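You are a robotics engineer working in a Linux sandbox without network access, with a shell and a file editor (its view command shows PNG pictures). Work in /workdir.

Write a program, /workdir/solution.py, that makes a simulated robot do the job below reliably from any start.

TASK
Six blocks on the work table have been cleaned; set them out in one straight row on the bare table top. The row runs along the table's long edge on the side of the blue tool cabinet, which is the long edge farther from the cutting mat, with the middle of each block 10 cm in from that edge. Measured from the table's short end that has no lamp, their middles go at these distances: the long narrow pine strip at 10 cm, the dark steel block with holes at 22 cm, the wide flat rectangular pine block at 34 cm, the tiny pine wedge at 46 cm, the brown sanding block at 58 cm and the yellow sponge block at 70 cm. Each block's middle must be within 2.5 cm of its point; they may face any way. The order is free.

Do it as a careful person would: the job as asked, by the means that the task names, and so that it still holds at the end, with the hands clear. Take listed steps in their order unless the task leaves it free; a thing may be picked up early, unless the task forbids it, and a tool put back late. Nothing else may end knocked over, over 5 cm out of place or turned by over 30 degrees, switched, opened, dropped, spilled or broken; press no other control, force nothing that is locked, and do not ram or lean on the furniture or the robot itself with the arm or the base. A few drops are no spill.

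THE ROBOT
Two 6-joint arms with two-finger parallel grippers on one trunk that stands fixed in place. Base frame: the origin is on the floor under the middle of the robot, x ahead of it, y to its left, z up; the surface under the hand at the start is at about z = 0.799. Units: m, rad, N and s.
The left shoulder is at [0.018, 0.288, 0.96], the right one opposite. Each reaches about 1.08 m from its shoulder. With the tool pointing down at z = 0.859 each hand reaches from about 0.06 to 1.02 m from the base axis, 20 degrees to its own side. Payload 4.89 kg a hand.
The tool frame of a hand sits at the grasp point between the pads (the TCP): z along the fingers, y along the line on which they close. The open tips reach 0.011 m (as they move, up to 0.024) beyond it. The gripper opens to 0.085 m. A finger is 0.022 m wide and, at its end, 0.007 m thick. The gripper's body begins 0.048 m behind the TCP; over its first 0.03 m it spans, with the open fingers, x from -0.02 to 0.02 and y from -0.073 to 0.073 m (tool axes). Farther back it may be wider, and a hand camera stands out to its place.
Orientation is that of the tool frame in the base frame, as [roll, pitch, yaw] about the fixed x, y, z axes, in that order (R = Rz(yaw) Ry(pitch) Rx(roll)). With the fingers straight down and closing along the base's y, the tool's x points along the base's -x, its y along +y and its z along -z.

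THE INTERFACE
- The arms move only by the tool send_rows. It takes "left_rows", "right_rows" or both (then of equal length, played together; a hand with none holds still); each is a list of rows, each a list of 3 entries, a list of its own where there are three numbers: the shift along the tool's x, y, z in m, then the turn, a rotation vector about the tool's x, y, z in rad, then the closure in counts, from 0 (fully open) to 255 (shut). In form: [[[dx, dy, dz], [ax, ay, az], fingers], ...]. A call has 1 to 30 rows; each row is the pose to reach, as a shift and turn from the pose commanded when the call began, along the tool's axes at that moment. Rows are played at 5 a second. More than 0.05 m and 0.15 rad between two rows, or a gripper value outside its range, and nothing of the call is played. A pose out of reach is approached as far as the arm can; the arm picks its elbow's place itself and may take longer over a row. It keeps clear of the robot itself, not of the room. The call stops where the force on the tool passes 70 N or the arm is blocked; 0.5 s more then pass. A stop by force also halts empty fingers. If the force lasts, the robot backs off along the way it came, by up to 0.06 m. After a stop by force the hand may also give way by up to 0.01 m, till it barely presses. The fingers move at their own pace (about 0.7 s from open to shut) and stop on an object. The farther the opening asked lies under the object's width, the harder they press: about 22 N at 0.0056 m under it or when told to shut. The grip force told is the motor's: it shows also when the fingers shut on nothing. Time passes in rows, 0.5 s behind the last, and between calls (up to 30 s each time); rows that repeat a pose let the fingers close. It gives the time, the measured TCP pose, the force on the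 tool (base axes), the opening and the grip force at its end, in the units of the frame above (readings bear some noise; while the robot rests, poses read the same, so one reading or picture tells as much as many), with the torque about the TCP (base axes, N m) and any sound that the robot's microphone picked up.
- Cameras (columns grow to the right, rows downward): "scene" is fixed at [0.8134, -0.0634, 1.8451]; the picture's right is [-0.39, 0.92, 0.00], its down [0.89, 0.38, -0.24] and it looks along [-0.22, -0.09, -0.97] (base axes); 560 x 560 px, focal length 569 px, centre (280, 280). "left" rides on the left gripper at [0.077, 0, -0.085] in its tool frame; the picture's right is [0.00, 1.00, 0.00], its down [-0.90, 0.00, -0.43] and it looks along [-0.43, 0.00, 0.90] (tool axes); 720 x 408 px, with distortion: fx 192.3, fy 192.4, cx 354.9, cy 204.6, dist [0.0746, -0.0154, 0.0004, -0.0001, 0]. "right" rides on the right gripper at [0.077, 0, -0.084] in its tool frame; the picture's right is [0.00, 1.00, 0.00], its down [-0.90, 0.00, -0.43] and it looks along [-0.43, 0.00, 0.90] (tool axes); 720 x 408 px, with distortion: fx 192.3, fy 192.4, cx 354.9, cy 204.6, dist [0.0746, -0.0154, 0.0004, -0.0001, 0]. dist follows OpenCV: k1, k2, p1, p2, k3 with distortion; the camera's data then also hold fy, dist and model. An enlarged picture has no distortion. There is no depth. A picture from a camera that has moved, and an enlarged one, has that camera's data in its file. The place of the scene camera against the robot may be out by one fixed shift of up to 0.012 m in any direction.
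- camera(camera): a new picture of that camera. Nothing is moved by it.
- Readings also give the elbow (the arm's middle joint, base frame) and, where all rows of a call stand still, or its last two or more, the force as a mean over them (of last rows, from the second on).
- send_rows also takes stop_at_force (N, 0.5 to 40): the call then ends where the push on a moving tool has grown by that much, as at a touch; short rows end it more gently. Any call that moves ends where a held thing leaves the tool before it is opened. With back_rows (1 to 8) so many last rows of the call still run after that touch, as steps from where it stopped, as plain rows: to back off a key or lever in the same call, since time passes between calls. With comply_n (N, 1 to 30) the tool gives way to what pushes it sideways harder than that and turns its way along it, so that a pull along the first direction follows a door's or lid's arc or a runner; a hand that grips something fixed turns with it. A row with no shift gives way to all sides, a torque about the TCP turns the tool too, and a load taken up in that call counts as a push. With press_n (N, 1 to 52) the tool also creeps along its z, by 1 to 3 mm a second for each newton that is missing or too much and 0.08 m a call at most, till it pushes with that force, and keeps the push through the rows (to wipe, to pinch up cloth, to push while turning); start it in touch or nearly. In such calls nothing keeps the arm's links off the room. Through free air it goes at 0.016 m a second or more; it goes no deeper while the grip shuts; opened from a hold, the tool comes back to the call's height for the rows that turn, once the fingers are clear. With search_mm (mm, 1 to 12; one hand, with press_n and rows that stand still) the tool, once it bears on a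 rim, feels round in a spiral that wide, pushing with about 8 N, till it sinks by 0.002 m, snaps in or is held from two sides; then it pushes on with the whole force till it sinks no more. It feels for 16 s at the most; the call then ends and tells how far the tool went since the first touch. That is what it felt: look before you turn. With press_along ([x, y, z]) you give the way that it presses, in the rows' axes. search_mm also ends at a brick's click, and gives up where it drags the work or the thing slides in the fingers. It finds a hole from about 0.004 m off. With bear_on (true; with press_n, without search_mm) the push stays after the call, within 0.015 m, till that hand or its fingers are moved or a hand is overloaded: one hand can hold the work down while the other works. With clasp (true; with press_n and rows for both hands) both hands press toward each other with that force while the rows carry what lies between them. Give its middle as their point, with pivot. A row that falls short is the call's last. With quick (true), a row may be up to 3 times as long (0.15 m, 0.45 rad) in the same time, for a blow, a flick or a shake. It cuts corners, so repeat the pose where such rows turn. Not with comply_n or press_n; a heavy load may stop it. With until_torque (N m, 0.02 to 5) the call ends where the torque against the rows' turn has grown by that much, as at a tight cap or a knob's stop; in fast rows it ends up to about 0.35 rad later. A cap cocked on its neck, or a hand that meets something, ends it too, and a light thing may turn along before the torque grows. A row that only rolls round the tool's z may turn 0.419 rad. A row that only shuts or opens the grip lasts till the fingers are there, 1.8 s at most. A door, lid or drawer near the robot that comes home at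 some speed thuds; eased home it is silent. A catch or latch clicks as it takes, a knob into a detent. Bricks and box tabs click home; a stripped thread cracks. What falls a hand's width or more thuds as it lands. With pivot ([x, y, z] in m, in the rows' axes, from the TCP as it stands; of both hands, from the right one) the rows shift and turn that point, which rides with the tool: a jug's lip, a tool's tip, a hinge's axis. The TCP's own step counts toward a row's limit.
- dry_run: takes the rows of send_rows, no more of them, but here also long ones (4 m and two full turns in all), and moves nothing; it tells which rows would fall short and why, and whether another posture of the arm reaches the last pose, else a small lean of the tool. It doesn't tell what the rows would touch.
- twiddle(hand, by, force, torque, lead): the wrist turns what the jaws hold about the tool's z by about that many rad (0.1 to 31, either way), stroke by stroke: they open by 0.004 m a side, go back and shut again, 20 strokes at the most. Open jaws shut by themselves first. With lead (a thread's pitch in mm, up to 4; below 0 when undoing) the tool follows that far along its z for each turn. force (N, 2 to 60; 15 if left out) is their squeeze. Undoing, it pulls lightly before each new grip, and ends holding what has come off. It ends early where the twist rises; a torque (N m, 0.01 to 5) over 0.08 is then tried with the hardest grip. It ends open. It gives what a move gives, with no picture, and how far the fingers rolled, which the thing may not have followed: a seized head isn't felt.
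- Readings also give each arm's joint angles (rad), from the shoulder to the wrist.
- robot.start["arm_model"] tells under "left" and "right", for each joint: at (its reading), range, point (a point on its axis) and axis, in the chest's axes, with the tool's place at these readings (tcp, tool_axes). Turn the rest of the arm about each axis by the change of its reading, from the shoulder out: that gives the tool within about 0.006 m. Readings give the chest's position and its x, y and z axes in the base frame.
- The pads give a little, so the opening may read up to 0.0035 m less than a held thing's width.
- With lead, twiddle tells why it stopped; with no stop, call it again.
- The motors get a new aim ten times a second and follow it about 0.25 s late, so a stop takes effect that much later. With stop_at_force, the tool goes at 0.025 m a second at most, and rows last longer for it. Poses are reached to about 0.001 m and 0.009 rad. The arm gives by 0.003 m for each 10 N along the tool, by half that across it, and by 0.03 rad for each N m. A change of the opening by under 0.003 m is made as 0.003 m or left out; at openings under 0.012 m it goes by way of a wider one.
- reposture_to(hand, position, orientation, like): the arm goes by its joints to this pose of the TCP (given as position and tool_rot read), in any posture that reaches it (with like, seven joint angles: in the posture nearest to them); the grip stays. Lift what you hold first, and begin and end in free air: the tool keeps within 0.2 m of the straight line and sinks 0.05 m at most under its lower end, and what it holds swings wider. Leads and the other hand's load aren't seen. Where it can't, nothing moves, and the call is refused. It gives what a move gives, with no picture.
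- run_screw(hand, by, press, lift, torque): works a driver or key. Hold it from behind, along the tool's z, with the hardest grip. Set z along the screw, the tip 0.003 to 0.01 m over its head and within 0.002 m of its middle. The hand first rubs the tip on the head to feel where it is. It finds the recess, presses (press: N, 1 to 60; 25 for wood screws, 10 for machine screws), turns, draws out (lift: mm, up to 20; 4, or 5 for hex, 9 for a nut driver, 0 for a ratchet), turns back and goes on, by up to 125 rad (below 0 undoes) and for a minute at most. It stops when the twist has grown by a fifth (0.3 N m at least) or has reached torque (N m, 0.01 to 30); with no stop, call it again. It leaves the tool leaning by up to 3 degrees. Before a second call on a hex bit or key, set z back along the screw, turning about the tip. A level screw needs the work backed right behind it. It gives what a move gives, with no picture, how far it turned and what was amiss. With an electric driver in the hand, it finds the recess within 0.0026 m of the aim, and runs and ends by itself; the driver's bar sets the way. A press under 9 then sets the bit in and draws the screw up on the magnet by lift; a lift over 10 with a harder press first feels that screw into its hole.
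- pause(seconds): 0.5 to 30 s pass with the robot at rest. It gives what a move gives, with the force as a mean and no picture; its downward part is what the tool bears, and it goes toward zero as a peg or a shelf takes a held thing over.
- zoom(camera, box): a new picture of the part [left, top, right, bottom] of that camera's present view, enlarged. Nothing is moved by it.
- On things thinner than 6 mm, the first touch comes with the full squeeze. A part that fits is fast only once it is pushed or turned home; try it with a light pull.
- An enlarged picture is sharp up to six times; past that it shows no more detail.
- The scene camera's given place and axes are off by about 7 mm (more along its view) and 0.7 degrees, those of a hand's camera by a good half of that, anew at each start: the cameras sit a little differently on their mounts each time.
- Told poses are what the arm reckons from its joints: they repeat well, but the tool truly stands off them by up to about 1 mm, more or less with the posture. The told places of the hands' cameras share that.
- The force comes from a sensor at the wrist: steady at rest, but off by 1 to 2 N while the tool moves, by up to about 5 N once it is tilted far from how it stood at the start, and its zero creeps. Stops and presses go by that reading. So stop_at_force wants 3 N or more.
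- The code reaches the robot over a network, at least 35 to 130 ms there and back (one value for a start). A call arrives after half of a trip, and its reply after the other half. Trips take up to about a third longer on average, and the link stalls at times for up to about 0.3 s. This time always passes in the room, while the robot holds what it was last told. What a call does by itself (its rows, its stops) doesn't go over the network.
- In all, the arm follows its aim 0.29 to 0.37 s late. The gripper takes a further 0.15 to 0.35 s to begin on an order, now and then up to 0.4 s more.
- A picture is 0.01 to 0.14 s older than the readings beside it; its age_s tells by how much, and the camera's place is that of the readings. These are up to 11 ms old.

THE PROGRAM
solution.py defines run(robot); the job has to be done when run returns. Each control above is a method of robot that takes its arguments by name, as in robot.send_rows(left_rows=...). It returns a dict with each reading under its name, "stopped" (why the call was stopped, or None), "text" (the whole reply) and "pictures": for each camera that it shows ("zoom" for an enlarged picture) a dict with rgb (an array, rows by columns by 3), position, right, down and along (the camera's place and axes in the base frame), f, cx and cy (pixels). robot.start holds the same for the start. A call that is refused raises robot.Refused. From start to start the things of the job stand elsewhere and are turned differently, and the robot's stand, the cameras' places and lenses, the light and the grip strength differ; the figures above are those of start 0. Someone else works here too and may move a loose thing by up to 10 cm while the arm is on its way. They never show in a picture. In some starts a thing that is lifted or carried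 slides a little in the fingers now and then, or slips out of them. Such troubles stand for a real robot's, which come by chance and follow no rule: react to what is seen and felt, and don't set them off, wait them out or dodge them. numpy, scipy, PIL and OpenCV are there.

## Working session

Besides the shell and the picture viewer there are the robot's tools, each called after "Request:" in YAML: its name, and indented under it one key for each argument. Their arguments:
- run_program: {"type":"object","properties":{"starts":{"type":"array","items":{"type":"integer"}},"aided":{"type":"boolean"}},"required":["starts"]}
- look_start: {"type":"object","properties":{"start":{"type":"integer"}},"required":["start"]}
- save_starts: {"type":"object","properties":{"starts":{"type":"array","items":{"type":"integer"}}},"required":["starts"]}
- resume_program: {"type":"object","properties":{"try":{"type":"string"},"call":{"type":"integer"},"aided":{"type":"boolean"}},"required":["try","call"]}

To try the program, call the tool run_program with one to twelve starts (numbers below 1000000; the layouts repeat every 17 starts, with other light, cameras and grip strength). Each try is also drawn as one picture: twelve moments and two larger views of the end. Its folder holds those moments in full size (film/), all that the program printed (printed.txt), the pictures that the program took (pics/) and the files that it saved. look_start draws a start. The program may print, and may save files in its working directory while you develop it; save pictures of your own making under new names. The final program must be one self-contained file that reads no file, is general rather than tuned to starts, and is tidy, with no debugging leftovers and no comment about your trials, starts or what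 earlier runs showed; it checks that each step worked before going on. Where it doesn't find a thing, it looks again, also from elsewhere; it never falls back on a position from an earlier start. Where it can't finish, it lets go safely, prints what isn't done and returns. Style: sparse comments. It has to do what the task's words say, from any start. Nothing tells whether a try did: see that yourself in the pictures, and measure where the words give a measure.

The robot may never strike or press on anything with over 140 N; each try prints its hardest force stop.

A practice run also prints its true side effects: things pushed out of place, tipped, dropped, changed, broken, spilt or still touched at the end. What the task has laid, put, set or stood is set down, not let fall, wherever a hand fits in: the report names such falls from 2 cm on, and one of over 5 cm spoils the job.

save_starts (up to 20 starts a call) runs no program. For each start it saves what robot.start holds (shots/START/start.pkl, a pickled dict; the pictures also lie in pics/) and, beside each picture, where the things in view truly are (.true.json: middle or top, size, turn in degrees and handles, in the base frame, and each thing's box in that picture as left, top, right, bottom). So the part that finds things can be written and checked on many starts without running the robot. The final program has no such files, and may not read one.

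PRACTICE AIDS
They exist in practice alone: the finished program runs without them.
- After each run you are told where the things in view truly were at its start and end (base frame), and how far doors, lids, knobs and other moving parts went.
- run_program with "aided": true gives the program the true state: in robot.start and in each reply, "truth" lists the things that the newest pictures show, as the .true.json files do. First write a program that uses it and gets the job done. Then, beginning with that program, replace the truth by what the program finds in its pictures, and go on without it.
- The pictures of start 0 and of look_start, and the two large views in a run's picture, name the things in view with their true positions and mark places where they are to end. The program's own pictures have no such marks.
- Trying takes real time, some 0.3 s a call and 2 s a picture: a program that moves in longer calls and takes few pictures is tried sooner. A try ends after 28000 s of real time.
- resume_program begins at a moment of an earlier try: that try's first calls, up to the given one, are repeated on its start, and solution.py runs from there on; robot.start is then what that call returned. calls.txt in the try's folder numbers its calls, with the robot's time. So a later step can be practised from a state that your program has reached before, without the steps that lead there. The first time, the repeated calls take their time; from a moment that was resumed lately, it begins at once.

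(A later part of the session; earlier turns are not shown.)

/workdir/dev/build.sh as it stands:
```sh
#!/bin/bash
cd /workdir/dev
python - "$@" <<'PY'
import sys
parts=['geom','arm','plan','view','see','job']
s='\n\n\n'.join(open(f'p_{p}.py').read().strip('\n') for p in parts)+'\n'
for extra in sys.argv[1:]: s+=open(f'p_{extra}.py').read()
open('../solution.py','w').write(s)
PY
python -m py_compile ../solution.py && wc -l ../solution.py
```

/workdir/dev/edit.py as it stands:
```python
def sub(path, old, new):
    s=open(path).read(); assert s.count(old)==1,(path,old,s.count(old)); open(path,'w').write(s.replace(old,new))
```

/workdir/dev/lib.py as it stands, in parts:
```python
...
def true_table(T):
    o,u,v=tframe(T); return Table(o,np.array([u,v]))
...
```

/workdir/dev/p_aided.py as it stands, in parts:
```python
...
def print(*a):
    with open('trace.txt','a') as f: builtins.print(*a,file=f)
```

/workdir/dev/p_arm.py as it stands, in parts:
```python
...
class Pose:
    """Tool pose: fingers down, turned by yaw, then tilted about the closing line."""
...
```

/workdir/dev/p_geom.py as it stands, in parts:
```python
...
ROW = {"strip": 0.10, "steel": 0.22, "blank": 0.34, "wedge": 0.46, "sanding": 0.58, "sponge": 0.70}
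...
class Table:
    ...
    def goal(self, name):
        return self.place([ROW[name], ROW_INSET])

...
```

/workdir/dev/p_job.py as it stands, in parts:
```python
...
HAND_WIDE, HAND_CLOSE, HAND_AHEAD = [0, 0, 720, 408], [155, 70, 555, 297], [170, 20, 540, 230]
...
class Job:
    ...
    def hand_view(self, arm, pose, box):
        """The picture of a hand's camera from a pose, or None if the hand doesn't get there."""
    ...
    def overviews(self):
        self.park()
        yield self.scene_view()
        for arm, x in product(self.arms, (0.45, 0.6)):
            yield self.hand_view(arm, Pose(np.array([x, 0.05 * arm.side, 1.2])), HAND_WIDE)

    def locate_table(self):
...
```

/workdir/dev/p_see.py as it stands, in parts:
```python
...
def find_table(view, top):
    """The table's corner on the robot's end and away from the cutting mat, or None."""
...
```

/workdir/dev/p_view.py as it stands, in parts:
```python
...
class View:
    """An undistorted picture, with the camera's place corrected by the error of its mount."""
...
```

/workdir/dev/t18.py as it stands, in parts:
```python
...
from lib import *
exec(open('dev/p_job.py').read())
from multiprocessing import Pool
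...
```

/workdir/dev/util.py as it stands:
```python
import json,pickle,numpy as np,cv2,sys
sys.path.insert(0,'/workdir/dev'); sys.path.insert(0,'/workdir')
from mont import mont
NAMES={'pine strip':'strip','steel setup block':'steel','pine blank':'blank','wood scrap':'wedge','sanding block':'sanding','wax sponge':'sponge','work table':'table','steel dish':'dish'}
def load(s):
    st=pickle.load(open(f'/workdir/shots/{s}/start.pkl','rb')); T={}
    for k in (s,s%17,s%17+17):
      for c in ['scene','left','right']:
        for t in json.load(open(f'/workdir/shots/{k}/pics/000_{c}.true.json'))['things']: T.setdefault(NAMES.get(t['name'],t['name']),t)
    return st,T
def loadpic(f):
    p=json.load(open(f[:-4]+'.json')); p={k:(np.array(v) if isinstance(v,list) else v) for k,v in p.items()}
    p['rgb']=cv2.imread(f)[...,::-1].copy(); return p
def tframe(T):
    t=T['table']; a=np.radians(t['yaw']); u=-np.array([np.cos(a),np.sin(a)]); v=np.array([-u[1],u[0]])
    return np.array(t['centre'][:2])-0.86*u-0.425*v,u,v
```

Request:
run_program:
  starts: [65,66,67,68,69,70,19,48,2]
  aided: true

```text
start 65: the program ran to its end; ended at 21 s after 12 calls; force stops 0; side effects: none; picture: runs/020_start65/film.png
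truly, at the start (base frame, m): pine strip middle [0.577, 0.164, 0.808], turned 135.0 degrees; work table middle [1.135, -0.208, 0.4], turned 135.0 degrees; steel setup block middle [0.707, 0.082, 0.824], turned 135.0 degrees; pine blank middle [0.614, -0.156, 0.808], turned 135.0 degrees; wood scrap middle [0.819, 0.108, 0.808], turned -62.0 degrees; sanding block middle [0.85, -0.099, 0.814], turned 135.0 degrees; wax sponge middle [0.859, -0.354, 0.813]
truly, at the end (base frame, m): pine strip middle [0.577, 0.164, 0.808], turned 135.0 degrees; work table middle [1.135, -0.208, 0.4], turned 135.0 degrees; steel setup block middle [0.707, 0.082, 0.824], turned 135.0 degrees; pine blank middle [0.614, -0.156, 0.808], turned 135.0 degrees; wood scrap middle [0.819, 0.108, 0.808], turned -62.0 degrees; sanding block middle [0.85, -0.099, 0.814], turned 135.0 degrees; wax sponge middle [0.859, -0.354, 0.813]

start 66: the program ran to its end; ended at 21 s after 12 calls; force stops 0; side effects: none; picture: runs/020_start66/film.png
truly, at the start (base frame, m): pine strip middle [0.694, 0.136, 0.808], turned 135.0 degrees; work table middle [1.135, -0.208, 0.4], turned 135.0 degrees; steel setup block middle [0.762, 0.143, 0.824], turned 135.0 degrees; pine blank middle [0.633, -0.104, 0.808], turned 135.0 degrees; wood scrap middle [0.863, 0.088, 0.808], turned -93.0 degrees; sanding block middle [0.783, -0.207, 0.814], turned 135.0 degrees; wax sponge middle [0.902, -0.151, 0.813]; wood screw middle [0.94, 0.136, 0.805], turned -132.0 degrees; wood screw middle [0.953, 0.15, 0.805], turned 30.0 degrees; steel dish middle [0.955, 0.148, 0.807], turned 135.0 degrees; wood screw middle [0.97, 0.16, 0.805], turned 50.0 degrees
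truly, at the end (base frame, m): pine strip middle [0.694, 0.136, 0.808], turned 135.0 degrees; work table middle [1.135, -0.208, 0.4], turned 135.0 degrees; steel setup block middle [0.762, 0.143, 0.824], turned 135.0 degrees; pine blank middle [0.633, -0.104, 0.808], turned 135.0 degrees; wood scrap middle [0.863, 0.088, 0.808], turned -93.0 degrees; sanding block middle [0.783, -0.207, 0.814], turned 135.0 degrees; wax sponge middle [0.902, -0.151, 0.813]

start 67: the program ran to its end; ended at 21 s after 12 calls; force stops 0; side effects: none; picture: runs/020_start67/film.png
truly, at the start (base frame, m): pine strip middle [0.572, 0.119, 0.808], turned 135.0 degrees; work table middle [1.17, -0.244, 0.4], turned 135.0 degrees; steel setup block middle [0.786, -0.033, 0.824], turned 135.0 degrees; pine blank middle [0.619, -0.151, 0.808], turned 135.0 degrees; wood scrap middle [0.851, 0.106, 0.808], turned -39.0 degrees; sanding block middle [0.868, -0.238, 0.814], turned 135.0 degrees; wax sponge middle [0.957, -0.291, 0.813]
truly, at the end (base frame, m): pine strip middle [0.572, 0.119, 0.808], turned 135.0 degrees; work table middle [1.17, -0.244, 0.4], turned 135.0 degrees; steel setup block middle [0.786, -0.033, 0.824], turned 135.0 degrees; pine blank middle [0.619, -0.151, 0.808], turned 135.0 degrees; wood scrap middle [0.851, 0.106, 0.808], turned -39.0 degrees; sanding block middle [0.868, -0.238, 0.814], turned 135.0 degrees; wax sponge middle [0.957, -0.291, 0.813]

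start 68: the program ran to its end; ended at 22 s after 12 calls; force stops 0; side effects: none; picture: runs/020_start68/film.png
truly, at the start (base frame, m): pine strip middle [0.491, 0.039, 0.808], turned 135.0 degrees; work table middle [1.135, -0.279, 0.4], turned 135.0 degrees; steel setup block middle [0.694, -0.003, 0.824], turned 135.0 degrees; pine blank middle [0.819, -0.007, 0.808], turned 135.0 degrees; wood scrap middle [0.708, 0.085, 0.808], turned 133.0 degrees; sanding block middle [0.775, -0.156, 0.814], turned 135.0 degrees; wax sponge middle [0.952, -0.349, 0.813]
truly, at the end (base frame, m): pine strip middle [0.491, 0.039, 0.808], turned 135.0 degrees; work table middle [1.135, -0.279, 0.4], turned 135.0 degrees; steel setup block middle [0.694, -0.003, 0.824], turned 135.0 degrees; pine blank middle [0.819, -0.007, 0.808], turned 135.0 degrees; wood scrap middle [0.708, 0.085, 0.808], turned 133.0 degrees; sanding block middle [0.775, -0.156, 0.814], turned 135.0 degrees; wax sponge middle [0.952, -0.349, 0.813]

start 69: the program ran to its end; ended at 22 s after 12 calls; force stops 0; side effects: none; picture: runs/020_start69/film.png
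truly, at the start (base frame, m): pine strip middle [0.552, 0.218, 0.808], turned 135.0 degrees; work table middle [1.17, -0.244, 0.4], turned 135.0 degrees; steel setup block middle [0.805, 0.185, 0.824], turned 135.0 degrees; pine blank middle [0.705, 0.086, 0.808], turned 135.0 degrees; wood scrap middle [0.658, 0.162, 0.808], turned 92.0 degrees; sanding block middle [0.794, -0.142, 0.814], turned 135.0 degrees; wax sponge middle [0.929, -0.139, 0.813]
truly, at the end (base frame, m): pine strip middle [0.552, 0.218, 0.808], turned 135.0 degrees; work table middle [1.17, -0.244, 0.4], turned 135.0 degrees; steel setup block middle [0.805, 0.185, 0.824], turned 135.0 degrees; pine blank middle [0.705, 0.086, 0.808], turned 135.0 degrees; wood scrap middle [0.658, 0.162, 0.808], turned 92.0 degrees; sanding block middle [0.794, -0.142, 0.814], turned 135.0 degrees; wax sponge middle [0.929, -0.139, 0.813]

start 70: the program ran to its end; ended at 22 s after 12 calls; force stops 0; side effects: none; picture: runs/020_start70/film.png
truly, at the start (base frame, m): pine strip middle [0.744, 0.219, 0.808], turned 90.0 degrees; work table middle [0.655, -0.45, 0.4], turned 90.0 degrees; steel setup block middle [0.814, 0.158, 0.824], turned 90.0 degrees; pine blank middle [0.617, 0.223, 0.808], turned 90.0 degrees; wood scrap middle [0.614, 0.074, 0.808], turned 164.0 degrees; sanding block middle [0.438, -0.02, 0.814], turned 90.0 degrees; wax sponge middle [0.442, -0.229, 0.813]; screw case catch middle [0.624, -0.39, 0.817], turned to -0.0 degrees (shut 0.0, open 80.0); wood screw middle [0.761, -0.069, 0.805], turned -177.0 degrees; wood screw middle [0.594, -0.403, 0.807], turned 90.0 degrees; wood screw middle [0.78, -0.067, 0.805], turned -15.0 degrees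; screw case lid middle [0.591, -0.426, 0.82], turned to -0.0 degrees (shut 0.0, open 115.0); steel dish middle [0.78, -0.07, 0.807], turned 90.0 degrees; wood screw middle [0.595, -0.417, 0.807], turned 97.0 degrees; clear screw case middle [0.592, -0.427, 0.809], turned 90.0 degrees; wood screw middle [0.799, -0.073, 0.805], turned 5.0 degrees
truly, at the end (base frame, m): pine strip middle [0.744, 0.219, 0.808], turned 90.0 degrees; work table middle [0.655, -0.45, 0.4], turned 90.0 degrees; steel setup block middle [0.814, 0.158, 0.824], turned 90.0 degrees; pine blank middle [0.617, 0.223, 0.808], turned 90.0 degrees; wood scrap middle [0.614, 0.074, 0.808], turned 164.0 degrees; sanding block middle [0.438, -0.02, 0.814], turned 90.0 degrees; wax sponge middle [0.442, -0.229, 0.813]; wood screw middle [0.761, -0.069, 0.805], turned -177.0 degrees; wood screw middle [0.78, -0.067, 0.805], turned -15.0 degrees; steel dish middle [0.78, -0.07, 0.807], turned 90.0 degrees; wood screw middle [0.799, -0.073, 0.805], turned 5.0 degrees
truly, parts that move: screw case catch turns from 0 (shut) to 80 (open) degrees: -0 at the start, -0 to -0 on the way, -0 at the end; screw case lid turns from 0 (shut) to 115 (open) degrees: -0 at the start, -0 to -0 on the way, -0 at the end

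start 19: the program ran to its end; ended at 21 s after 12 calls; force stops 0; side effects: none; picture: runs/020_start19/film.png
truly, at the start (base frame, m): pine strip middle [0.744, 0.219, 0.808], turned 90.0 degrees; work table middle [0.655, -0.45, 0.4], turned 90.0 degrees; steel setup block middle [0.814, 0.158, 0.824], turned 90.0 degrees; pine blank middle [0.617, 0.223, 0.808], turned 90.0 degrees; wood scrap middle [0.614, 0.074, 0.808], turned 164.0 degrees; sanding block middle [0.438, -0.02, 0.814], turned 90.0 degrees; wax sponge middle [0.442, -0.229, 0.813]; wood screw middle [0.761, -0.068, 0.805], turned -177.0 degrees; wood screw middle [0.78, -0.067, 0.805], turned -15.0 degrees; steel dish middle [0.78, -0.07, 0.807], turned 90.0 degrees; wood screw middle [0.8, -0.072, 0.805], turned 5.0 degrees; screw case lid middle [0.592, -0.426, 0.82], turned to -0.0 degrees (shut 0.0, open 115.0); wood screw middle [0.595, -0.416, 0.807], turned 97.0 degrees; clear screw case middle [0.592, -0.427, 0.809], turned 90.0 degrees
truly, at the end (base frame, m): pine strip middle [0.744, 0.219, 0.808], turned 90.0 degrees; work table middle [0.655, -0.45, 0.4], turned 90.0 degrees; steel setup block middle [0.814, 0.158, 0.824], turned 90.0 degrees; pine blank middle [0.617, 0.223, 0.808], turned 90.0 degrees; wood scrap middle [0.614, 0.074, 0.808], turned 164.0 degrees; sanding block middle [0.438, -0.02, 0.814], turned 90.0 degrees; wax sponge middle [0.442, -0.229, 0.813]; wood screw middle [0.761, -0.068, 0.805], turned -177.0 degrees; wood screw middle [0.78, -0.067, 0.805], turned -15.0 degrees; steel dish middle [0.78, -0.07, 0.807], turned 90.0 degrees; wood screw middle [0.8, -0.072, 0.805], turned 5.0 degrees
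truly, parts that move: screw case lid turns from 0 (shut) to 115 (open) degrees: -0 at the start, -0 to -0 on the way, -0 at the end; screw case catch turns from 0 (shut) to 80 (open) degrees: -0 at the start, -0 to -0 on the way, -0 at the end

start 48: the program ran to its end; ended at 22 s after 12 calls; force stops 0; side effects: none; picture: runs/020_start48/film.png
truly, at the start (base frame, m): pine strip middle [0.577, 0.164, 0.808], turned 135.0 degrees; work table middle [1.135, -0.208, 0.4], turned 135.0 degrees; steel setup block middle [0.707, 0.082, 0.824], turned 135.0 degrees; pine blank middle [0.614, -0.156, 0.808], turned 135.0 degrees; wood scrap middle [0.819, 0.108, 0.808], turned -62.0 degrees; sanding block middle [0.85, -0.099, 0.814], turned 135.0 degrees; wax sponge middle [0.859, -0.354, 0.813]
truly, at the end (base frame, m): pine strip middle [0.577, 0.164, 0.808], turned 135.0 degrees; work table middle [1.135, -0.208, 0.4], turned 135.0 degrees; steel setup block middle [0.707, 0.082, 0.824], turned 135.0 degrees; pine blank middle [0.614, -0.156, 0.808], turned 135.0 degrees; wood scrap middle [0.819, 0.108, 0.808], turned -62.0 degrees; sanding block middle [0.85, -0.099, 0.814], turned 135.0 degrees; wax sponge middle [0.859, -0.354, 0.813]

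start 2: the program ran to its end; ended at 21 s after 12 calls; force stops 0; side effects: none; picture: runs/020_start2/film.png
truly, at the start (base frame, m): pine strip middle [0.744, 0.219, 0.808], turned 90.0 degrees; work table middle [0.655, -0.45, 0.4], turned 90.0 degrees; steel setup block middle [0.814, 0.158, 0.824], turned 90.0 degrees; pine blank middle [0.617, 0.223, 0.808], turned 90.0 degrees; wood scrap middle [0.614, 0.074, 0.808], turned 164.0 degrees; sanding block middle [0.438, -0.02, 0.814], turned 90.0 degrees; wax sponge middle [0.442, -0.229, 0.813]; steel dish middle [0.78, -0.07, 0.807], turned 90.0 degrees; screw case catch middle [0.624, -0.39, 0.817], turned to -0.0 degrees (shut 0.0, open 80.0); wood screw middle [0.595, -0.39, 0.807], turned 83.0 degrees; screw case lid middle [0.591, -0.426, 0.82], turned to -0.0 degrees (shut 0.0, open 115.0); wood screw middle [0.595, -0.417, 0.807], turned 97.0 degrees; clear screw case middle [0.592, -0.427, 0.809], turned 90.0 degrees
truly, at the end (base frame, m): pine strip middle [0.744, 0.219, 0.808], turned 90.0 degrees; work table middle [0.655, -0.45, 0.4], turned 90.0 degrees; steel setup block middle [0.814, 0.158, 0.824], turned 90.0 degrees; pine blank middle [0.617, 0.223, 0.808], turned 90.0 degrees; wood scrap middle [0.614, 0.074, 0.808], turned 164.0 degrees; sanding block middle [0.438, -0.02, 0.814], turned 90.0 degrees; wax sponge middle [0.442, -0.229, 0.813]; steel dish middle [0.78, -0.07, 0.807], turned 90.0 degrees
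truly, parts that move: screw case catch turns from 0 (shut) to 80 (open) degrees: -0 at the start, -0 to -0 on the way, -0 at the end; screw case lid turns from 0 (shut) to 115 (open) degrees: -0 at the start, -0 to -0 on the way, -0 at the end
```

```bash
cd /workdir; dev/build.sh; cat > dev/t23.py <<'E'
import sys,json,re; sys.path.insert(0,'dev')
from lib import *
from multiprocessing import Pool
cv2.setNumThreads(1)
def err(view,tb):
    t=find_table(view,.799); return round(1000*max(np.linalg.norm(t.goal(n)-tb.goal(n)) for n in ROW)) if t else -1
def job(d):
    s=int(d.split('start')[1]); tb=true_table(load(s%17)[1])
    if not os.path.exists(d+'/over.pkl'): return s,err(View(loadpic(sorted(glob.glob(d+'/pics/*scene.png'))[1]),'scene',np.zeros(6)),tb)
    out=[]
    for pic,cam,clear in pickle.load(open(d+'/over.pkl','rb')):
        v=View(pic,cam,np.zeros(6)); v.clear=clear; out.append(err(v,tb))
    return s,out
if __name__=='__main__':
    print(Pool(2).map(job,sorted(glob.glob('runs/019_*')+glob.glob('runs/020_*')),1))
    print(Pool(2).map(job,sorted(glob.glob('runs/01[0478]_*')),1))
E
OMP_NUM_THREADS=1 python dev/t23.py
```

```text
990 ../solution.py
[(53, [19, -1, -1, -1, -1]), (54, [8, 5, 4, 2, 2]), (55, [21, 6, 6, 4, 5]), (56, [14, 4, 4, 5, 3]), (57, [5, 7, 7, 16, 19]), (58, [17, -1, 4, 6, 7]), (59, [26, 12, 12, 10, 10]), (60, [9, 4, 4, 7, 10]), (61, [7, 3, 3, 5, 4]), (62, [13, 5, 5, 2, 4]), (63, [16, 7, 6, 4, 4]), (64, [14, 5, 6, 5, 6]), (19, [19, 3, -1, -1, -1]), (2, [8, 7, -1, -1, -1]), (48, [-1, 3, 8, 1, 2]), (65, [-1, 9, 10, 2, 2]), (66, [8, 7, 10, 5, 6]), (67, [24, 6, 9, 5, 5]), (68, [32, 2, 3, 4, -1]), (69, [31, 5, 5, 9, 11]), (70, [19, -1, -1, -1, -1])]
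[(20, 13), (21, 13), (22, 5), (23, 10), (24, 21), (25, 4), (26, 9), (27, 11), (28, 10), (29, 15), (30, 12), (31, -1), (37, 18), (38, 6), (39, 8), (40, 24), (41, 11), (42, 22), (43, 15), (44, 10), (45, 7), (46, 10), (47, 28), (48, -1), (35, 26), (36, 18), (49, 9), (50, 26), (51, 6), (52, 15), (102, 15), (103, 20), (104, 8), (105, 13), (106, 30), (107, 12), (108, 12), (109, 12), (110, 9), (111, 2), (112, 10), (113, 4)]
```

```bash
cd /workdir; python - <<'E'
import sys; sys.path.insert(0,'dev')
from edit import sub
sub('dev/p_job.py','''        for arm, x in product(self.arms, (0.45, 0.6)):
            yield self.hand_view(arm, Pose(np.array([x, 0.05 * arm.side, 1.2])), HAND_WIDE)
''','''        for (x, y), arm in product(((0.45, 0.05), (0.6, 0.05), (0.5, 0.24)), self.arms):
            yield self.hand_view(arm, Pose(np.array([x, y * arm.side, 1.2])), HAND_WIDE)
''')
E
dev/build.sh over
```

```text
996 ../solution.py
```

Request:
run_program:
  starts: [53,70,65]
  aided: true

```text
start 53: the program ran to its end; ended at 45 s after 20 calls; force stops 0; side effects: none; picture: runs/021_start53/film.png
truly, at the start (base frame, m): pine strip middle [0.744, 0.219, 0.808], turned 90.0 degrees; work table middle [0.655, -0.45, 0.4], turned 90.0 degrees; steel setup block middle [0.814, 0.158, 0.824], turned 90.0 degrees; pine blank middle [0.617, 0.223, 0.808], turned 90.0 degrees; wood scrap middle [0.614, 0.074, 0.808], turned 164.0 degrees; sanding block middle [0.438, -0.02, 0.814], turned 90.0 degrees; wax sponge middle [0.442, -0.229, 0.813]; screw case catch middle [0.624, -0.39, 0.817], turned to -0.0 degrees (shut 0.0, open 80.0); wood screw middle [0.595, -0.39, 0.807], turned 83.0 degrees; wood screw middle [0.594, -0.403, 0.807], turned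 90.0 degrees; screw case lid middle [0.591, -0.426, 0.82], turned to -0.0 degrees (shut 0.0, open 115.0); wood screw middle [0.595, -0.417, 0.807], turned 97.0 degrees; clear screw case middle [0.592, -0.427, 0.809], turned 90.0 degrees; countersink bit middle [0.728, -0.458, 0.805], turned -68.0 degrees; wood screw middle [0.761, -0.069, 0.805], turned -177.0 degrees; wood screw middle [0.78, -0.067, 0.805], turned -15.0 degrees
truly, at the end (base frame, m): pine strip middle [0.744, 0.219, 0.808], turned 90.0 degrees; work table middle [0.655, -0.45, 0.4], turned 90.0 degrees; steel setup block middle [0.814, 0.158, 0.824], turned 90.0 degrees; pine blank middle [0.617, 0.223, 0.808], turned 90.0 degrees; wood scrap middle [0.614, 0.074, 0.808], turned 164.0 degrees; sanding block middle [0.438, -0.02, 0.814], turned 90.0 degrees; wax sponge middle [0.442, -0.229, 0.813]; screw case lid middle [0.591, -0.426, 0.82], turned to -0.0 degrees (shut 0.0, open 115.0); clear screw case middle [0.592, -0.427, 0.809], turned 90.0 degrees
truly, parts that move: screw case catch turns from 0 (shut) to 80 (open) degrees: -0 at the start, -0 to -0 on the way, -0 at the end; screw case lid turns from 0 (shut) to 115 (open) degrees: -0 at the start, -0 to -0 on the way, -0 at the end

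start 70: the program ran to its end; ended at 46 s after 20 calls; force stops 0; side effects: none; picture: runs/021_start70/film.png
truly, at the start (base frame, m): pine strip middle [0.744, 0.219, 0.808], turned 90.0 degrees; work table middle [0.655, -0.45, 0.4], turned 90.0 degrees; steel setup block middle [0.814, 0.158, 0.824], turned 90.0 degrees; pine blank middle [0.617, 0.223, 0.808], turned 90.0 degrees; wood scrap middle [0.614, 0.074, 0.808], turned 164.0 degrees; sanding block middle [0.438, -0.02, 0.814], turned 90.0 degrees; wax sponge middle [0.442, -0.229, 0.813]; screw case catch middle [0.624, -0.39, 0.817], turned to -0.0 degrees (shut 0.0, open 80.0); wood screw middle [0.761, -0.069, 0.805], turned -177.0 degrees; wood screw middle [0.594, -0.403, 0.807], turned 90.0 degrees; wood screw middle [0.78, -0.067, 0.805], turned -15.0 degrees; screw case lid middle [0.591, -0.426, 0.82], turned to -0.0 degrees (shut 0.0, open 115.0); steel dish middle [0.78, -0.07, 0.807], turned 90.0 degrees; wood screw middle [0.595, -0.417, 0.807], turned 97.0 degrees; clear screw case middle [0.592, -0.427, 0.809], turned 90.0 degrees; wood screw middle [0.799, -0.073, 0.805], turned 5.0 degrees
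truly, at the end (base frame, m): pine strip middle [0.744, 0.219, 0.808], turned 90.0 degrees; work table middle [0.655, -0.45, 0.4], turned 90.0 degrees; steel setup block middle [0.814, 0.158, 0.824], turned 90.0 degrees; pine blank middle [0.617, 0.223, 0.808], turned 90.0 degrees; wood scrap middle [0.614, 0.074, 0.808], turned 164.0 degrees; sanding block middle [0.438, -0.02, 0.814], turned 90.0 degrees; wax sponge middle [0.442, -0.229, 0.813]; screw case lid middle [0.591, -0.426, 0.82], turned to -0.0 degrees (shut 0.0, open 115.0); clear screw case middle [0.592, -0.427, 0.809], turned 90.0 degrees
truly, parts that move: screw case catch turns from 0 (shut) to 80 (open) degrees: -0 at the start, -0 to -0 on the way, -0 at the end; screw case lid turns from 0 (shut) to 115 (open) degrees: -0 at the start, -0 to -0 on the way, -0 at the end

start 65: the program ran to its end; ended at 46 s after 20 calls; force stops 0; side effects: none; picture: runs/021_start65/film.png
truly, at the start (base frame, m): pine strip middle [0.577, 0.164, 0.808], turned 135.0 degrees; work table middle [1.135, -0.208, 0.4], turned 135.0 degrees; steel setup block middle [0.707, 0.082, 0.824], turned 135.0 degrees; pine blank middle [0.614, -0.156, 0.808], turned 135.0 degrees; wood scrap middle [0.819, 0.108, 0.808], turned -62.0 degrees; sanding block middle [0.85, -0.099, 0.814], turned 135.0 degrees; wax sponge middle [0.859, -0.354, 0.813]
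truly, at the end (base frame, m): pine strip middle [0.577, 0.164, 0.808], turned 135.0 degrees; work table middle [1.135, -0.208, 0.4], turned 135.0 degrees; steel setup block middle [0.707, 0.082, 0.824], turned 135.0 degrees; pine blank middle [0.614, -0.156, 0.808], turned 135.0 degrees; wood scrap middle [0.819, 0.108, 0.808], turned -62.0 degrees; sanding block middle [0.85, -0.099, 0.814], turned 135.0 degrees; wax sponge middle [0.859, -0.354, 0.813]
```

```bash
cd /workdir; dev/build.sh; sed -i "s/sorted(glob.glob('runs\/019_\*')+glob.glob('runs\/020_\*'))/sorted(glob.glob('runs\/021_*'))/; /01\[0478\]/d" dev/t23.py; OMP_NUM_THREADS=1 python dev/t23.py
```

```text
990 ../solution.py
[(53, [19, -1, -1, -1, -1, -1, -1]), (65, [-1, 9, 1, 11, 2, 10, 14]), (70, [19, -1, -1, -1, -1, -1, -1])]
```

```bash
cd /workdir && wc -l solution.py && cat dev/build.sh && cat dev/p_see.py | head -330
```

```text
990 solution.py
#!/bin/bash
cd /workdir/dev
python - "$@" <<'PY'
import sys
parts=['geom','arm','plan','view','see','job']
s='\n\n\n'.join(open(f'p_{p}.py').read().strip('\n') for p in parts)+'\n'
for extra in sys.argv[1:]: s+=open(f'p_{extra}.py').read()
open('../solution.py','w').write(s)
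PY
python -m py_compile ../solution.py && wc -l ../solution.py
# ---------------------------------------------------------------- finding things

SURE, LIKELY = 0.68, 0.5


def ramp(values, zero, one):
    return np.clip((values - zero) / (one - zero), 0, 1)


def channels(colour):
    """Brightness, red against green and green against blue of log colours."""
    return colour.mean(-1), colour[..., 0] - colour[..., 1], colour[..., 1] - colour[..., 2]


def bare_wood(colour, seen):
    """How brightness, warmth and tint differ from the bare top. The tint stays the same in any light or shadow."""
    light, warm, yellow = channels(colour)
    rows, columns = np.indices(light.shape) / len(light)
    terms = np.dstack([np.ones_like(light), light, warm, rows, columns])
    red = colour[..., 0]
    wood = seen & (red > np.percentile(red[seen], 85) - 0.45)
    tint = yellow - 0.6 * warm
    tint -= np.median(tint[wood])
    for tolerance in (0.035, 0.03, 0.025):
        fit = wood & (np.abs(tint) < tolerance)
        tint = yellow - terms @ np.linalg.lstsq(terms[fit][::3], yellow[fit][::3], rcond=None)[0]
    return light - np.median(light[fit]), warm - np.median(warm[fit]), tint.astype(np.float32)


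def opened(mask, size):
    return cv2.morphologyEx(mask.astype(np.uint8), cv2.MORPH_OPEN, np.ones((size, size), np.uint8))


def largest_outline(mask):
    outlines = cv2.findContours(mask, cv2.RETR_EXTERNAL, cv2.CHAIN_APPROX_NONE)[0]
    return max(outlines, key=cv2.contourArea, default=np.zeros((0, 1, 2), int))[:, 0]


def find_table(view, top):
    """The table's corner on the robot's end and away from the cutting mat, or None."""
    step = 0.004
    xy = grid(np.array([0.75, 0.0]), 0.85, step)
    colour, seen = view.sample(lift(xy, top), blur(view.log, 0.8))
    light, warm, tint = bare_wood(colour, seen)
    wood = largest_outline(opened(seen & (light > -0.75) & (warm > -0.25) & (np.abs(tint) < 0.1), 3))
    if len(wood) < 100:
        return None
    within = cv2.fillConvexPoly(np.zeros(seen.shape, np.uint8), cv2.convexHull(wood), 1) > 0
    blue = largest_outline(opened(seen & within & (blur(warm, 1) < -0.42) & (light > -1.4), 5))
    rim = tuple(wood.T[::-1])
    real = cv2.erode(seen.astype(np.uint8), np.ones((7, 7)))[rim] > 0
    if real.sum() < 100 or len(blue) < 3 or cv2.contourArea(blue) * step ** 2 < 0.015:
        return None
    mat = xy[tuple(blue.T[::-1])]
    inward = np.array([turn2(angle)[:, 0] for angle in np.radians(np.arange(0, 360, 0.5))])
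    depth = xy[rim] @ inward.T
    offsets = np.percentile(depth, 0.5, axis=0)
    lengths = (np.abs(depth[real] - offsets - 0.003) < 0.006).sum(0)
    corners = []
    for i, j in [(i, (i + k) % 720) for i in range(720) for k in (180, -180)]:
        axes = inward[[i, j]]
        along, across = (mat @ axes.T - offsets[[i, j]]).min(0)
        if min(lengths[[i, j]]) > 25 and along > across > TABLE_WIDTH / 4 and offsets[[i, j]] @ offsets[[i, j]] < 1:
            corners.append((lengths[i] + lengths[j], Table(offsets[[i, j]] @ axes, axes)))
    return sharpen_table(view, max(corners, key=lambda c: c[0])[1], top) if corners else None


def sharpen_table(view, table, top):
    """Move the two edges onto the steps in brightness; None if they don't show there."""
    along, across = np.arange(0.02, 0.8, 0.004), np.arange(-0.025, 0.04, 0.0005)
    terms, steps = [], []
    for axis in 0, 1:
        uv = np.dstack(np.meshgrid(across, along))[..., ::1 - 2 * axis]
        red, seen = view.sample(lift(table.place(uv), top), np.exp(view.log[..., 0]))
        rise = np.gradient(blur(red, 2), axis=1)
        good = seen.all(1) & (red[:, -1] > 1.5 * red[:, 0])
        terms += [[axis == 0, axis == 1, (2 * axis - 1) * s] for s in along[good]]
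        steps += across[rise[good].argmax(1)].tolist()
    terms = np.reshape(terms, (-1, 3))
    if terms[:, :2].sum(0).min() < 20:
        return None
    fit = least_squares(lambda x: terms @ x - steps, np.zeros(3), loss="cauchy", f_scale=0.001)
    if np.median(np.abs(fit.fun)) > 0.003:
        return None
    return Table(table.place(fit.x[:2]), turn2(fit.x[2]).T @ table.axes)


@dataclass(frozen=True, order=True)
class Match:
    quality: float = 0.0
    body: Body = field(default=None, compare=False)

    def confirms(self, body):
        return self.quality > LIKELY and self.body.name == body.name and np.linalg.norm(self.body.xy - body.xy) < 0.012


class Chart:
    """A view redrawn from above round a point, with a map of each block's material."""

    def __init__(self, view, table, top, centre, half, step):
        self.view, self.top, self.centre, self.step = view, top, centre, step
        self.level = top + 0.015
        self.xy = grid(centre, half, step)
        self.work_area = table.measure(self.xy)[..., 0] < WORK_LENGTH
        self.fine = view.pixel_size(lift(centre, top))
        colour, self.seen = view.sample(lift(self.xy, self.level), blur(view.log, max(0.5 * step / self.fine, 0.5)))
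        self.seen &= table.inset(view.ground(view.project(lift(self.xy, self.level)), top)) > 0.002
        light, warm, tint = bare_wood(colour, self.seen)
        wood = self.seen & (np.abs(tint) < 0.04) & (warm > -0.3) & (light > -0.7)
        light, warm, tint = (image - self.background(image, wood) for image in (light, warm, tint))
        mat = ramp(self.smooth(warm, 0.002), -0.4, -0.52)
        pale = ramp(0.35 * np.clip(light, 0, 0.12) - tint, 0.01, 0.1)
        pine = pale * ramp(tint, -0.18, -0.13) * ramp(light, -0.45, -0.2) * ramp(warm, -0.28, -0.2)
        brown = ramp(np.abs(self.smooth(tint, 0.003)), 0.09, 0.055) * ramp(self.smooth(light, 0.002), 0.2, 0.1)
        speckle = self.speckle(light, wood) * brown * (1 - mat) * self.seen
        materials = {
            "sponge": ramp(tint, 0.08, 0.16),
            "steel": np.maximum(ramp(tint + 0.4 * warm, -0.13, -0.19), ramp(light, -0.8, -1.1)) * ramp(warm, 0.2, 0.1),
            "sanding": ramp(speckle / max(self.smooth(speckle, 0.012).max(), 4.5), 0.28, 0.65),
            "blank": pine, "strip": pine, "wedge": pine,
        }
        self.materials = {name: np.float32(image * (1 - mat) * self.seen) for name, image in materials.items()}
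        self.grey = np.maximum(materials["steel"], mat)

    def background(self, image, wood):
        cell = round(0.01 / self.step)
        coarse = np.pad(np.where(wood, image, np.inf)[::cell, ::cell], 9, constant_values=np.inf)
        windows = np.lib.stride_tricks.sliding_window_view(coarse, (19, 19))
        windows = np.sort(windows.reshape(*windows.shape[:2], -1))
        median = np.take_along_axis(windows, np.isfinite(windows).sum(-1, keepdims=True) // 2, -1)[..., 0]
        return blur(cv2.resize(np.float32(np.nan_to_num(median, posinf=0.0)), image.shape[::-1]), cell)

    def speckle(self, light, wood):
        """Fine roughness in every direction, as a multiple of the bare top's."""
        lag = round(0.002 / self.step)
        roughness = [np.abs(2 * light - np.roll(light, shift, (0, 1)) - np.roll(light, -shift, (0, 1)))
                     for shift in lag * np.array([[1, 0], [0, 1], [1, 1], [1, -1]])]
        least = np.min([cv2.medianBlur(np.uint8(np.clip(1000 * r, 0, 255)), 6 * lag + 1) for r in roughness], axis=0)
        return least / max(np.median(least[wood]), 6)

    def smooth(self, image, metres):
        return blur(image.astype(np.float32), metres / self.step)

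    def silhouette(self, body, origin, shape, grow=0.0, sides=True):
        corners = lift(body.top_outline, self.top + body.height)
        if sides or body.crest is not None:
            corners = np.vstack([corners, lift(body.outline, self.top)])
        cells = (self.view.ground(self.view.project(corners), self.level) - origin) / self.step
        mask = np.zeros(shape, np.uint8)
        cv2.fillConvexPoly(mask, cv2.convexHull(np.round(cells * 16).astype(np.int32)), 1, shift=4)
        size = 2 * round(grow / self.step) + 1
        return cv2.dilate(mask, cv2.getStructuringElement(cv2.MORPH_ELLIPSE, (size, size))) > 0

    def seeds(self, name, count):
        """Middles of the patches of a block's material that have about its size, the clearest first."""
        material = self.materials[name]
        size = np.sqrt(cv2.contourArea(np.float32(MODELS[name][0].foot)))
        blobs = (self.smooth(material, 0.3 * size) - self.smooth(material, 0.8 * size)) * self.work_area
        for _ in range(count):
            _, strength, _, cell = cv2.minMaxLoc(blobs)
            if strength > 0.05:
                cv2.circle(blobs, cell, int(size / self.step), 0, -1)
                yield self.xy[cell[::-1]]

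    def matches(self, name):
        """Places where the block's silhouette fits its material and its edges show."""
        spots = [self.centre] + [xy for xy in self.seeds(name, 2) if np.linalg.norm(xy - self.centre) > 0.008]
        for xy, (index, model) in product(spots, enumerate(MODELS[name])):
            fit, body = self.lay(model, xy)
            if fit > 0.35:
                body, edges = self.sharpen(body)
                yield Match(fit * edges - 0.06 * (index > 0), body)

    def lay(self, model, xy):
        """Lay the model where it covers most of its material and has least of it around. The unseen counts against."""
        radius = np.linalg.norm(model.foot, axis=1).max()
        reach, half = int(0.7 * radius / self.step) + 2, int((radius + 0.7 * model.height + 0.01) / self.step)
        doubt = np.float32(np.maximum(~self.seen, 0.4 * self.grey * (model.name == "wedge")))
        material, unseen = (cv2.getRectSubPix(image, (2 * (reach + half) + 1,) * 2, (xy - self.xy[0, 0]) / self.step)
                            for image in (self.materials[model.name], doubt))
        window = xy - half * self.step, (2 * half + 1,) * 2
        best = (0.0, 1.0, None)
        for yaw in np.radians(np.arange(0, 360, 10) if model.name == "wedge" else np.arange(0, 180, 5)):
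            body = model.at(xy, yaw)
            inner, ring = self.silhouette(body, *window), self.silhouette(body, *window, 0.008)
            ring = np.float32(ring & ~inner) / np.sum(ring & ~inner, dtype=np.float32)
            face = self.silhouette(body, *window, sides=False)
            weights = np.float32(inner + 6.0 * face) / np.sum(inner + 6.0 * face, dtype=np.float32)
            fits = cv2.matchTemplate(material, weights - ring, cv2.TM_CCORR)
            _, fit, _, cell = cv2.minMaxLoc(fits - cv2.matchTemplate(unseen, ring, cv2.TM_CCORR))
            if fit > best[0]:
                level = np.percentile(material[cell[1]:, cell[0]:][:len(inner), :len(inner)][inner], 75)
                best = (fit, level, model.at(xy + (np.array(cell) - reach) * self.step, yaw))
        return best[0] / max(best[1], 0.5), best[2]

    def sharpen(self, body):
        """Fit the body's visible level edges to the picture; also gives how well they show, from 0 to 1."""
        faint = body.name == "sanding"
        for reach, turn in [(0.002, 0.003)] if faint else [(0.004, 0.0045), (0.002, 0.0015)]:
            across = np.linspace(-2.5 * reach, 2.5 * reach, 101)
            turn /= np.linalg.norm(body.foot, axis=1).max()
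            shifts = np.linspace(-1, 1, 25)
            moves = np.stack(np.meshgrid(shifts * reach, shifts * reach, shifts[::2] * turn), -1).reshape(-1, 3)
            total, most = np.zeros(len(moves)), 1e-9
            for a, b, n, z, weight in self.edges(body):
                points = np.linspace(a, b, 24)[:, None] + across[:, None] * n
                colour, seen = self.view.sample(lift(points, z))
                if seen[:, 30:70].mean() < 0.9:
                    continue
                light, warm, yellow = channels(colour.mean(0))
                rough = 2 * faint * colour.mean(-1).std(0)
                profile = np.column_stack([light, 3 * (yellow - 0.6 * warm), warm, rough]).astype(np.float32)
                spacing = across[1] - across[0]
                width = max(self.fine, reach / 8) / spacing
                profile = cv2.GaussianBlur(profile, (1, 0), 0, sigmaY=0.6 * width)
                step = np.linalg.norm(np.gradient(profile, axis=0), axis=1) * 3 * width
                lever = (a + b) / 2 - body.xy
                offsets = moves @ [n[0], n[1], lever[0] * n[1] - lever[1] * n[0]]
                total += weight * np.interp(offsets, across, step / (step + 0.1))
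                most += weight
            move = moves[total.argmax()]
            body = body.at(body.xy + move[:2], body.yaw + move[2])
        return body, min(1.0, total.max() / most / 0.6)

    def edges(self, body):
        """Pieces of the level edges that face the camera: ends, outward normal, height and weight."""
        camera = self.view.position
        foot, crest = body.outline, body.top_outline
        cuts = np.linspace(0.1, 0.9, 3 if body.name == "wedge" else 4)
        for i, n in enumerate(normals(foot)):
            facing = (camera[:2] - foot[i]) @ n * body.height + (camera[2] - self.top) * (foot[i] - crest[i]) @ n
            for corners, z, weight in ((crest, body.height, 1.0), (foot, 0.0, 0.6 * (facing > 0))):
                a, b = corners[i], corners[(i + 1) % len(foot)]
                if weight and np.linalg.norm(b - a) > 0.005:
                    for k0, k1 in zip(cuts, cuts[1:]):
                        yield a + k0 * (b - a), a + k1 * (b - a), n, self.top + z, weight

    def take(self, body):
        covered = self.silhouette(body, self.xy[0, 0], self.seen.shape, 0.003)
        for material in self.materials.values():
            material[covered] = 0

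    def clutter(self):
        """Whatever else stands on the table and has not been taken as a block."""
        mask = opened(np.max([self.materials[name] for name in ("steel", "sponge", "blank")], axis=0) > 0.6, 5)
        hulls = [cv2.convexHull(c) for c in cv2.findContours(mask, cv2.RETR_EXTERNAL, cv2.CHAIN_APPROX_SIMPLE)[0]]
        return [Body("clutter", self.xy[0, 0] + self.step * hull[:, 0], 0.025) for hull in hulls
                if cv2.contourArea(hull) * self.step ** 2 > 5e-4]
```

```bash
cd /workdir && cat dev/t23.py; cat dev/meas.py; ls runs | tail -8
```

```text
import sys,json,re; sys.path.insert(0,'dev')
from lib import *
from multiprocessing import Pool
cv2.setNumThreads(1)
def err(view,tb):
    t=find_table(view,.799); return round(1000*max(np.linalg.norm(t.goal(n)-tb.goal(n)) for n in ROW)) if t else -1
def job(d):
    s=int(d.split('start')[1]); tb=true_table(load(s%17)[1])
    if not os.path.exists(d+'/over.pkl'): return s,err(View(loadpic(sorted(glob.glob(d+'/pics/*scene.png'))[1]),'scene',np.zeros(6)),tb)
    out=[]
    for pic,cam,clear in pickle.load(open(d+'/over.pkl','rb')):
        v=View(pic,cam,np.zeros(6)); v.clear=clear; out.append(err(v,tb))
    return s,out
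if __name__=='__main__':
    print(Pool(2).map(job,sorted(glob.glob('runs/021_*')),1))
import numpy as np,sys
def meas(txt):
    for l in txt.strip().split('\n'):
        x=[float(a) for a in l.split()]; s,cx,cy,yaw=x[:4]; a=np.radians(yaw); u=-np.array([np.cos(a),np.sin(a)]); v=np.array([-u[1],u[0]])
        c=np.array([cx,cy])-.86*u-.425*v; P=np.reshape(x[4:],(6,2))
        e=[1000*np.linalg.norm(p-(c+d*u+.1*v)) for p,d in zip(P,np.arange(6)*.12+.1)]
        print(int(s),np.round(e).astype(int),'max',round(max(e),1))
meas(sys.stdin.read())
020_start66
020_start67
020_start68
020_start69
020_start70
021_start53
021_start65
021_start70
```

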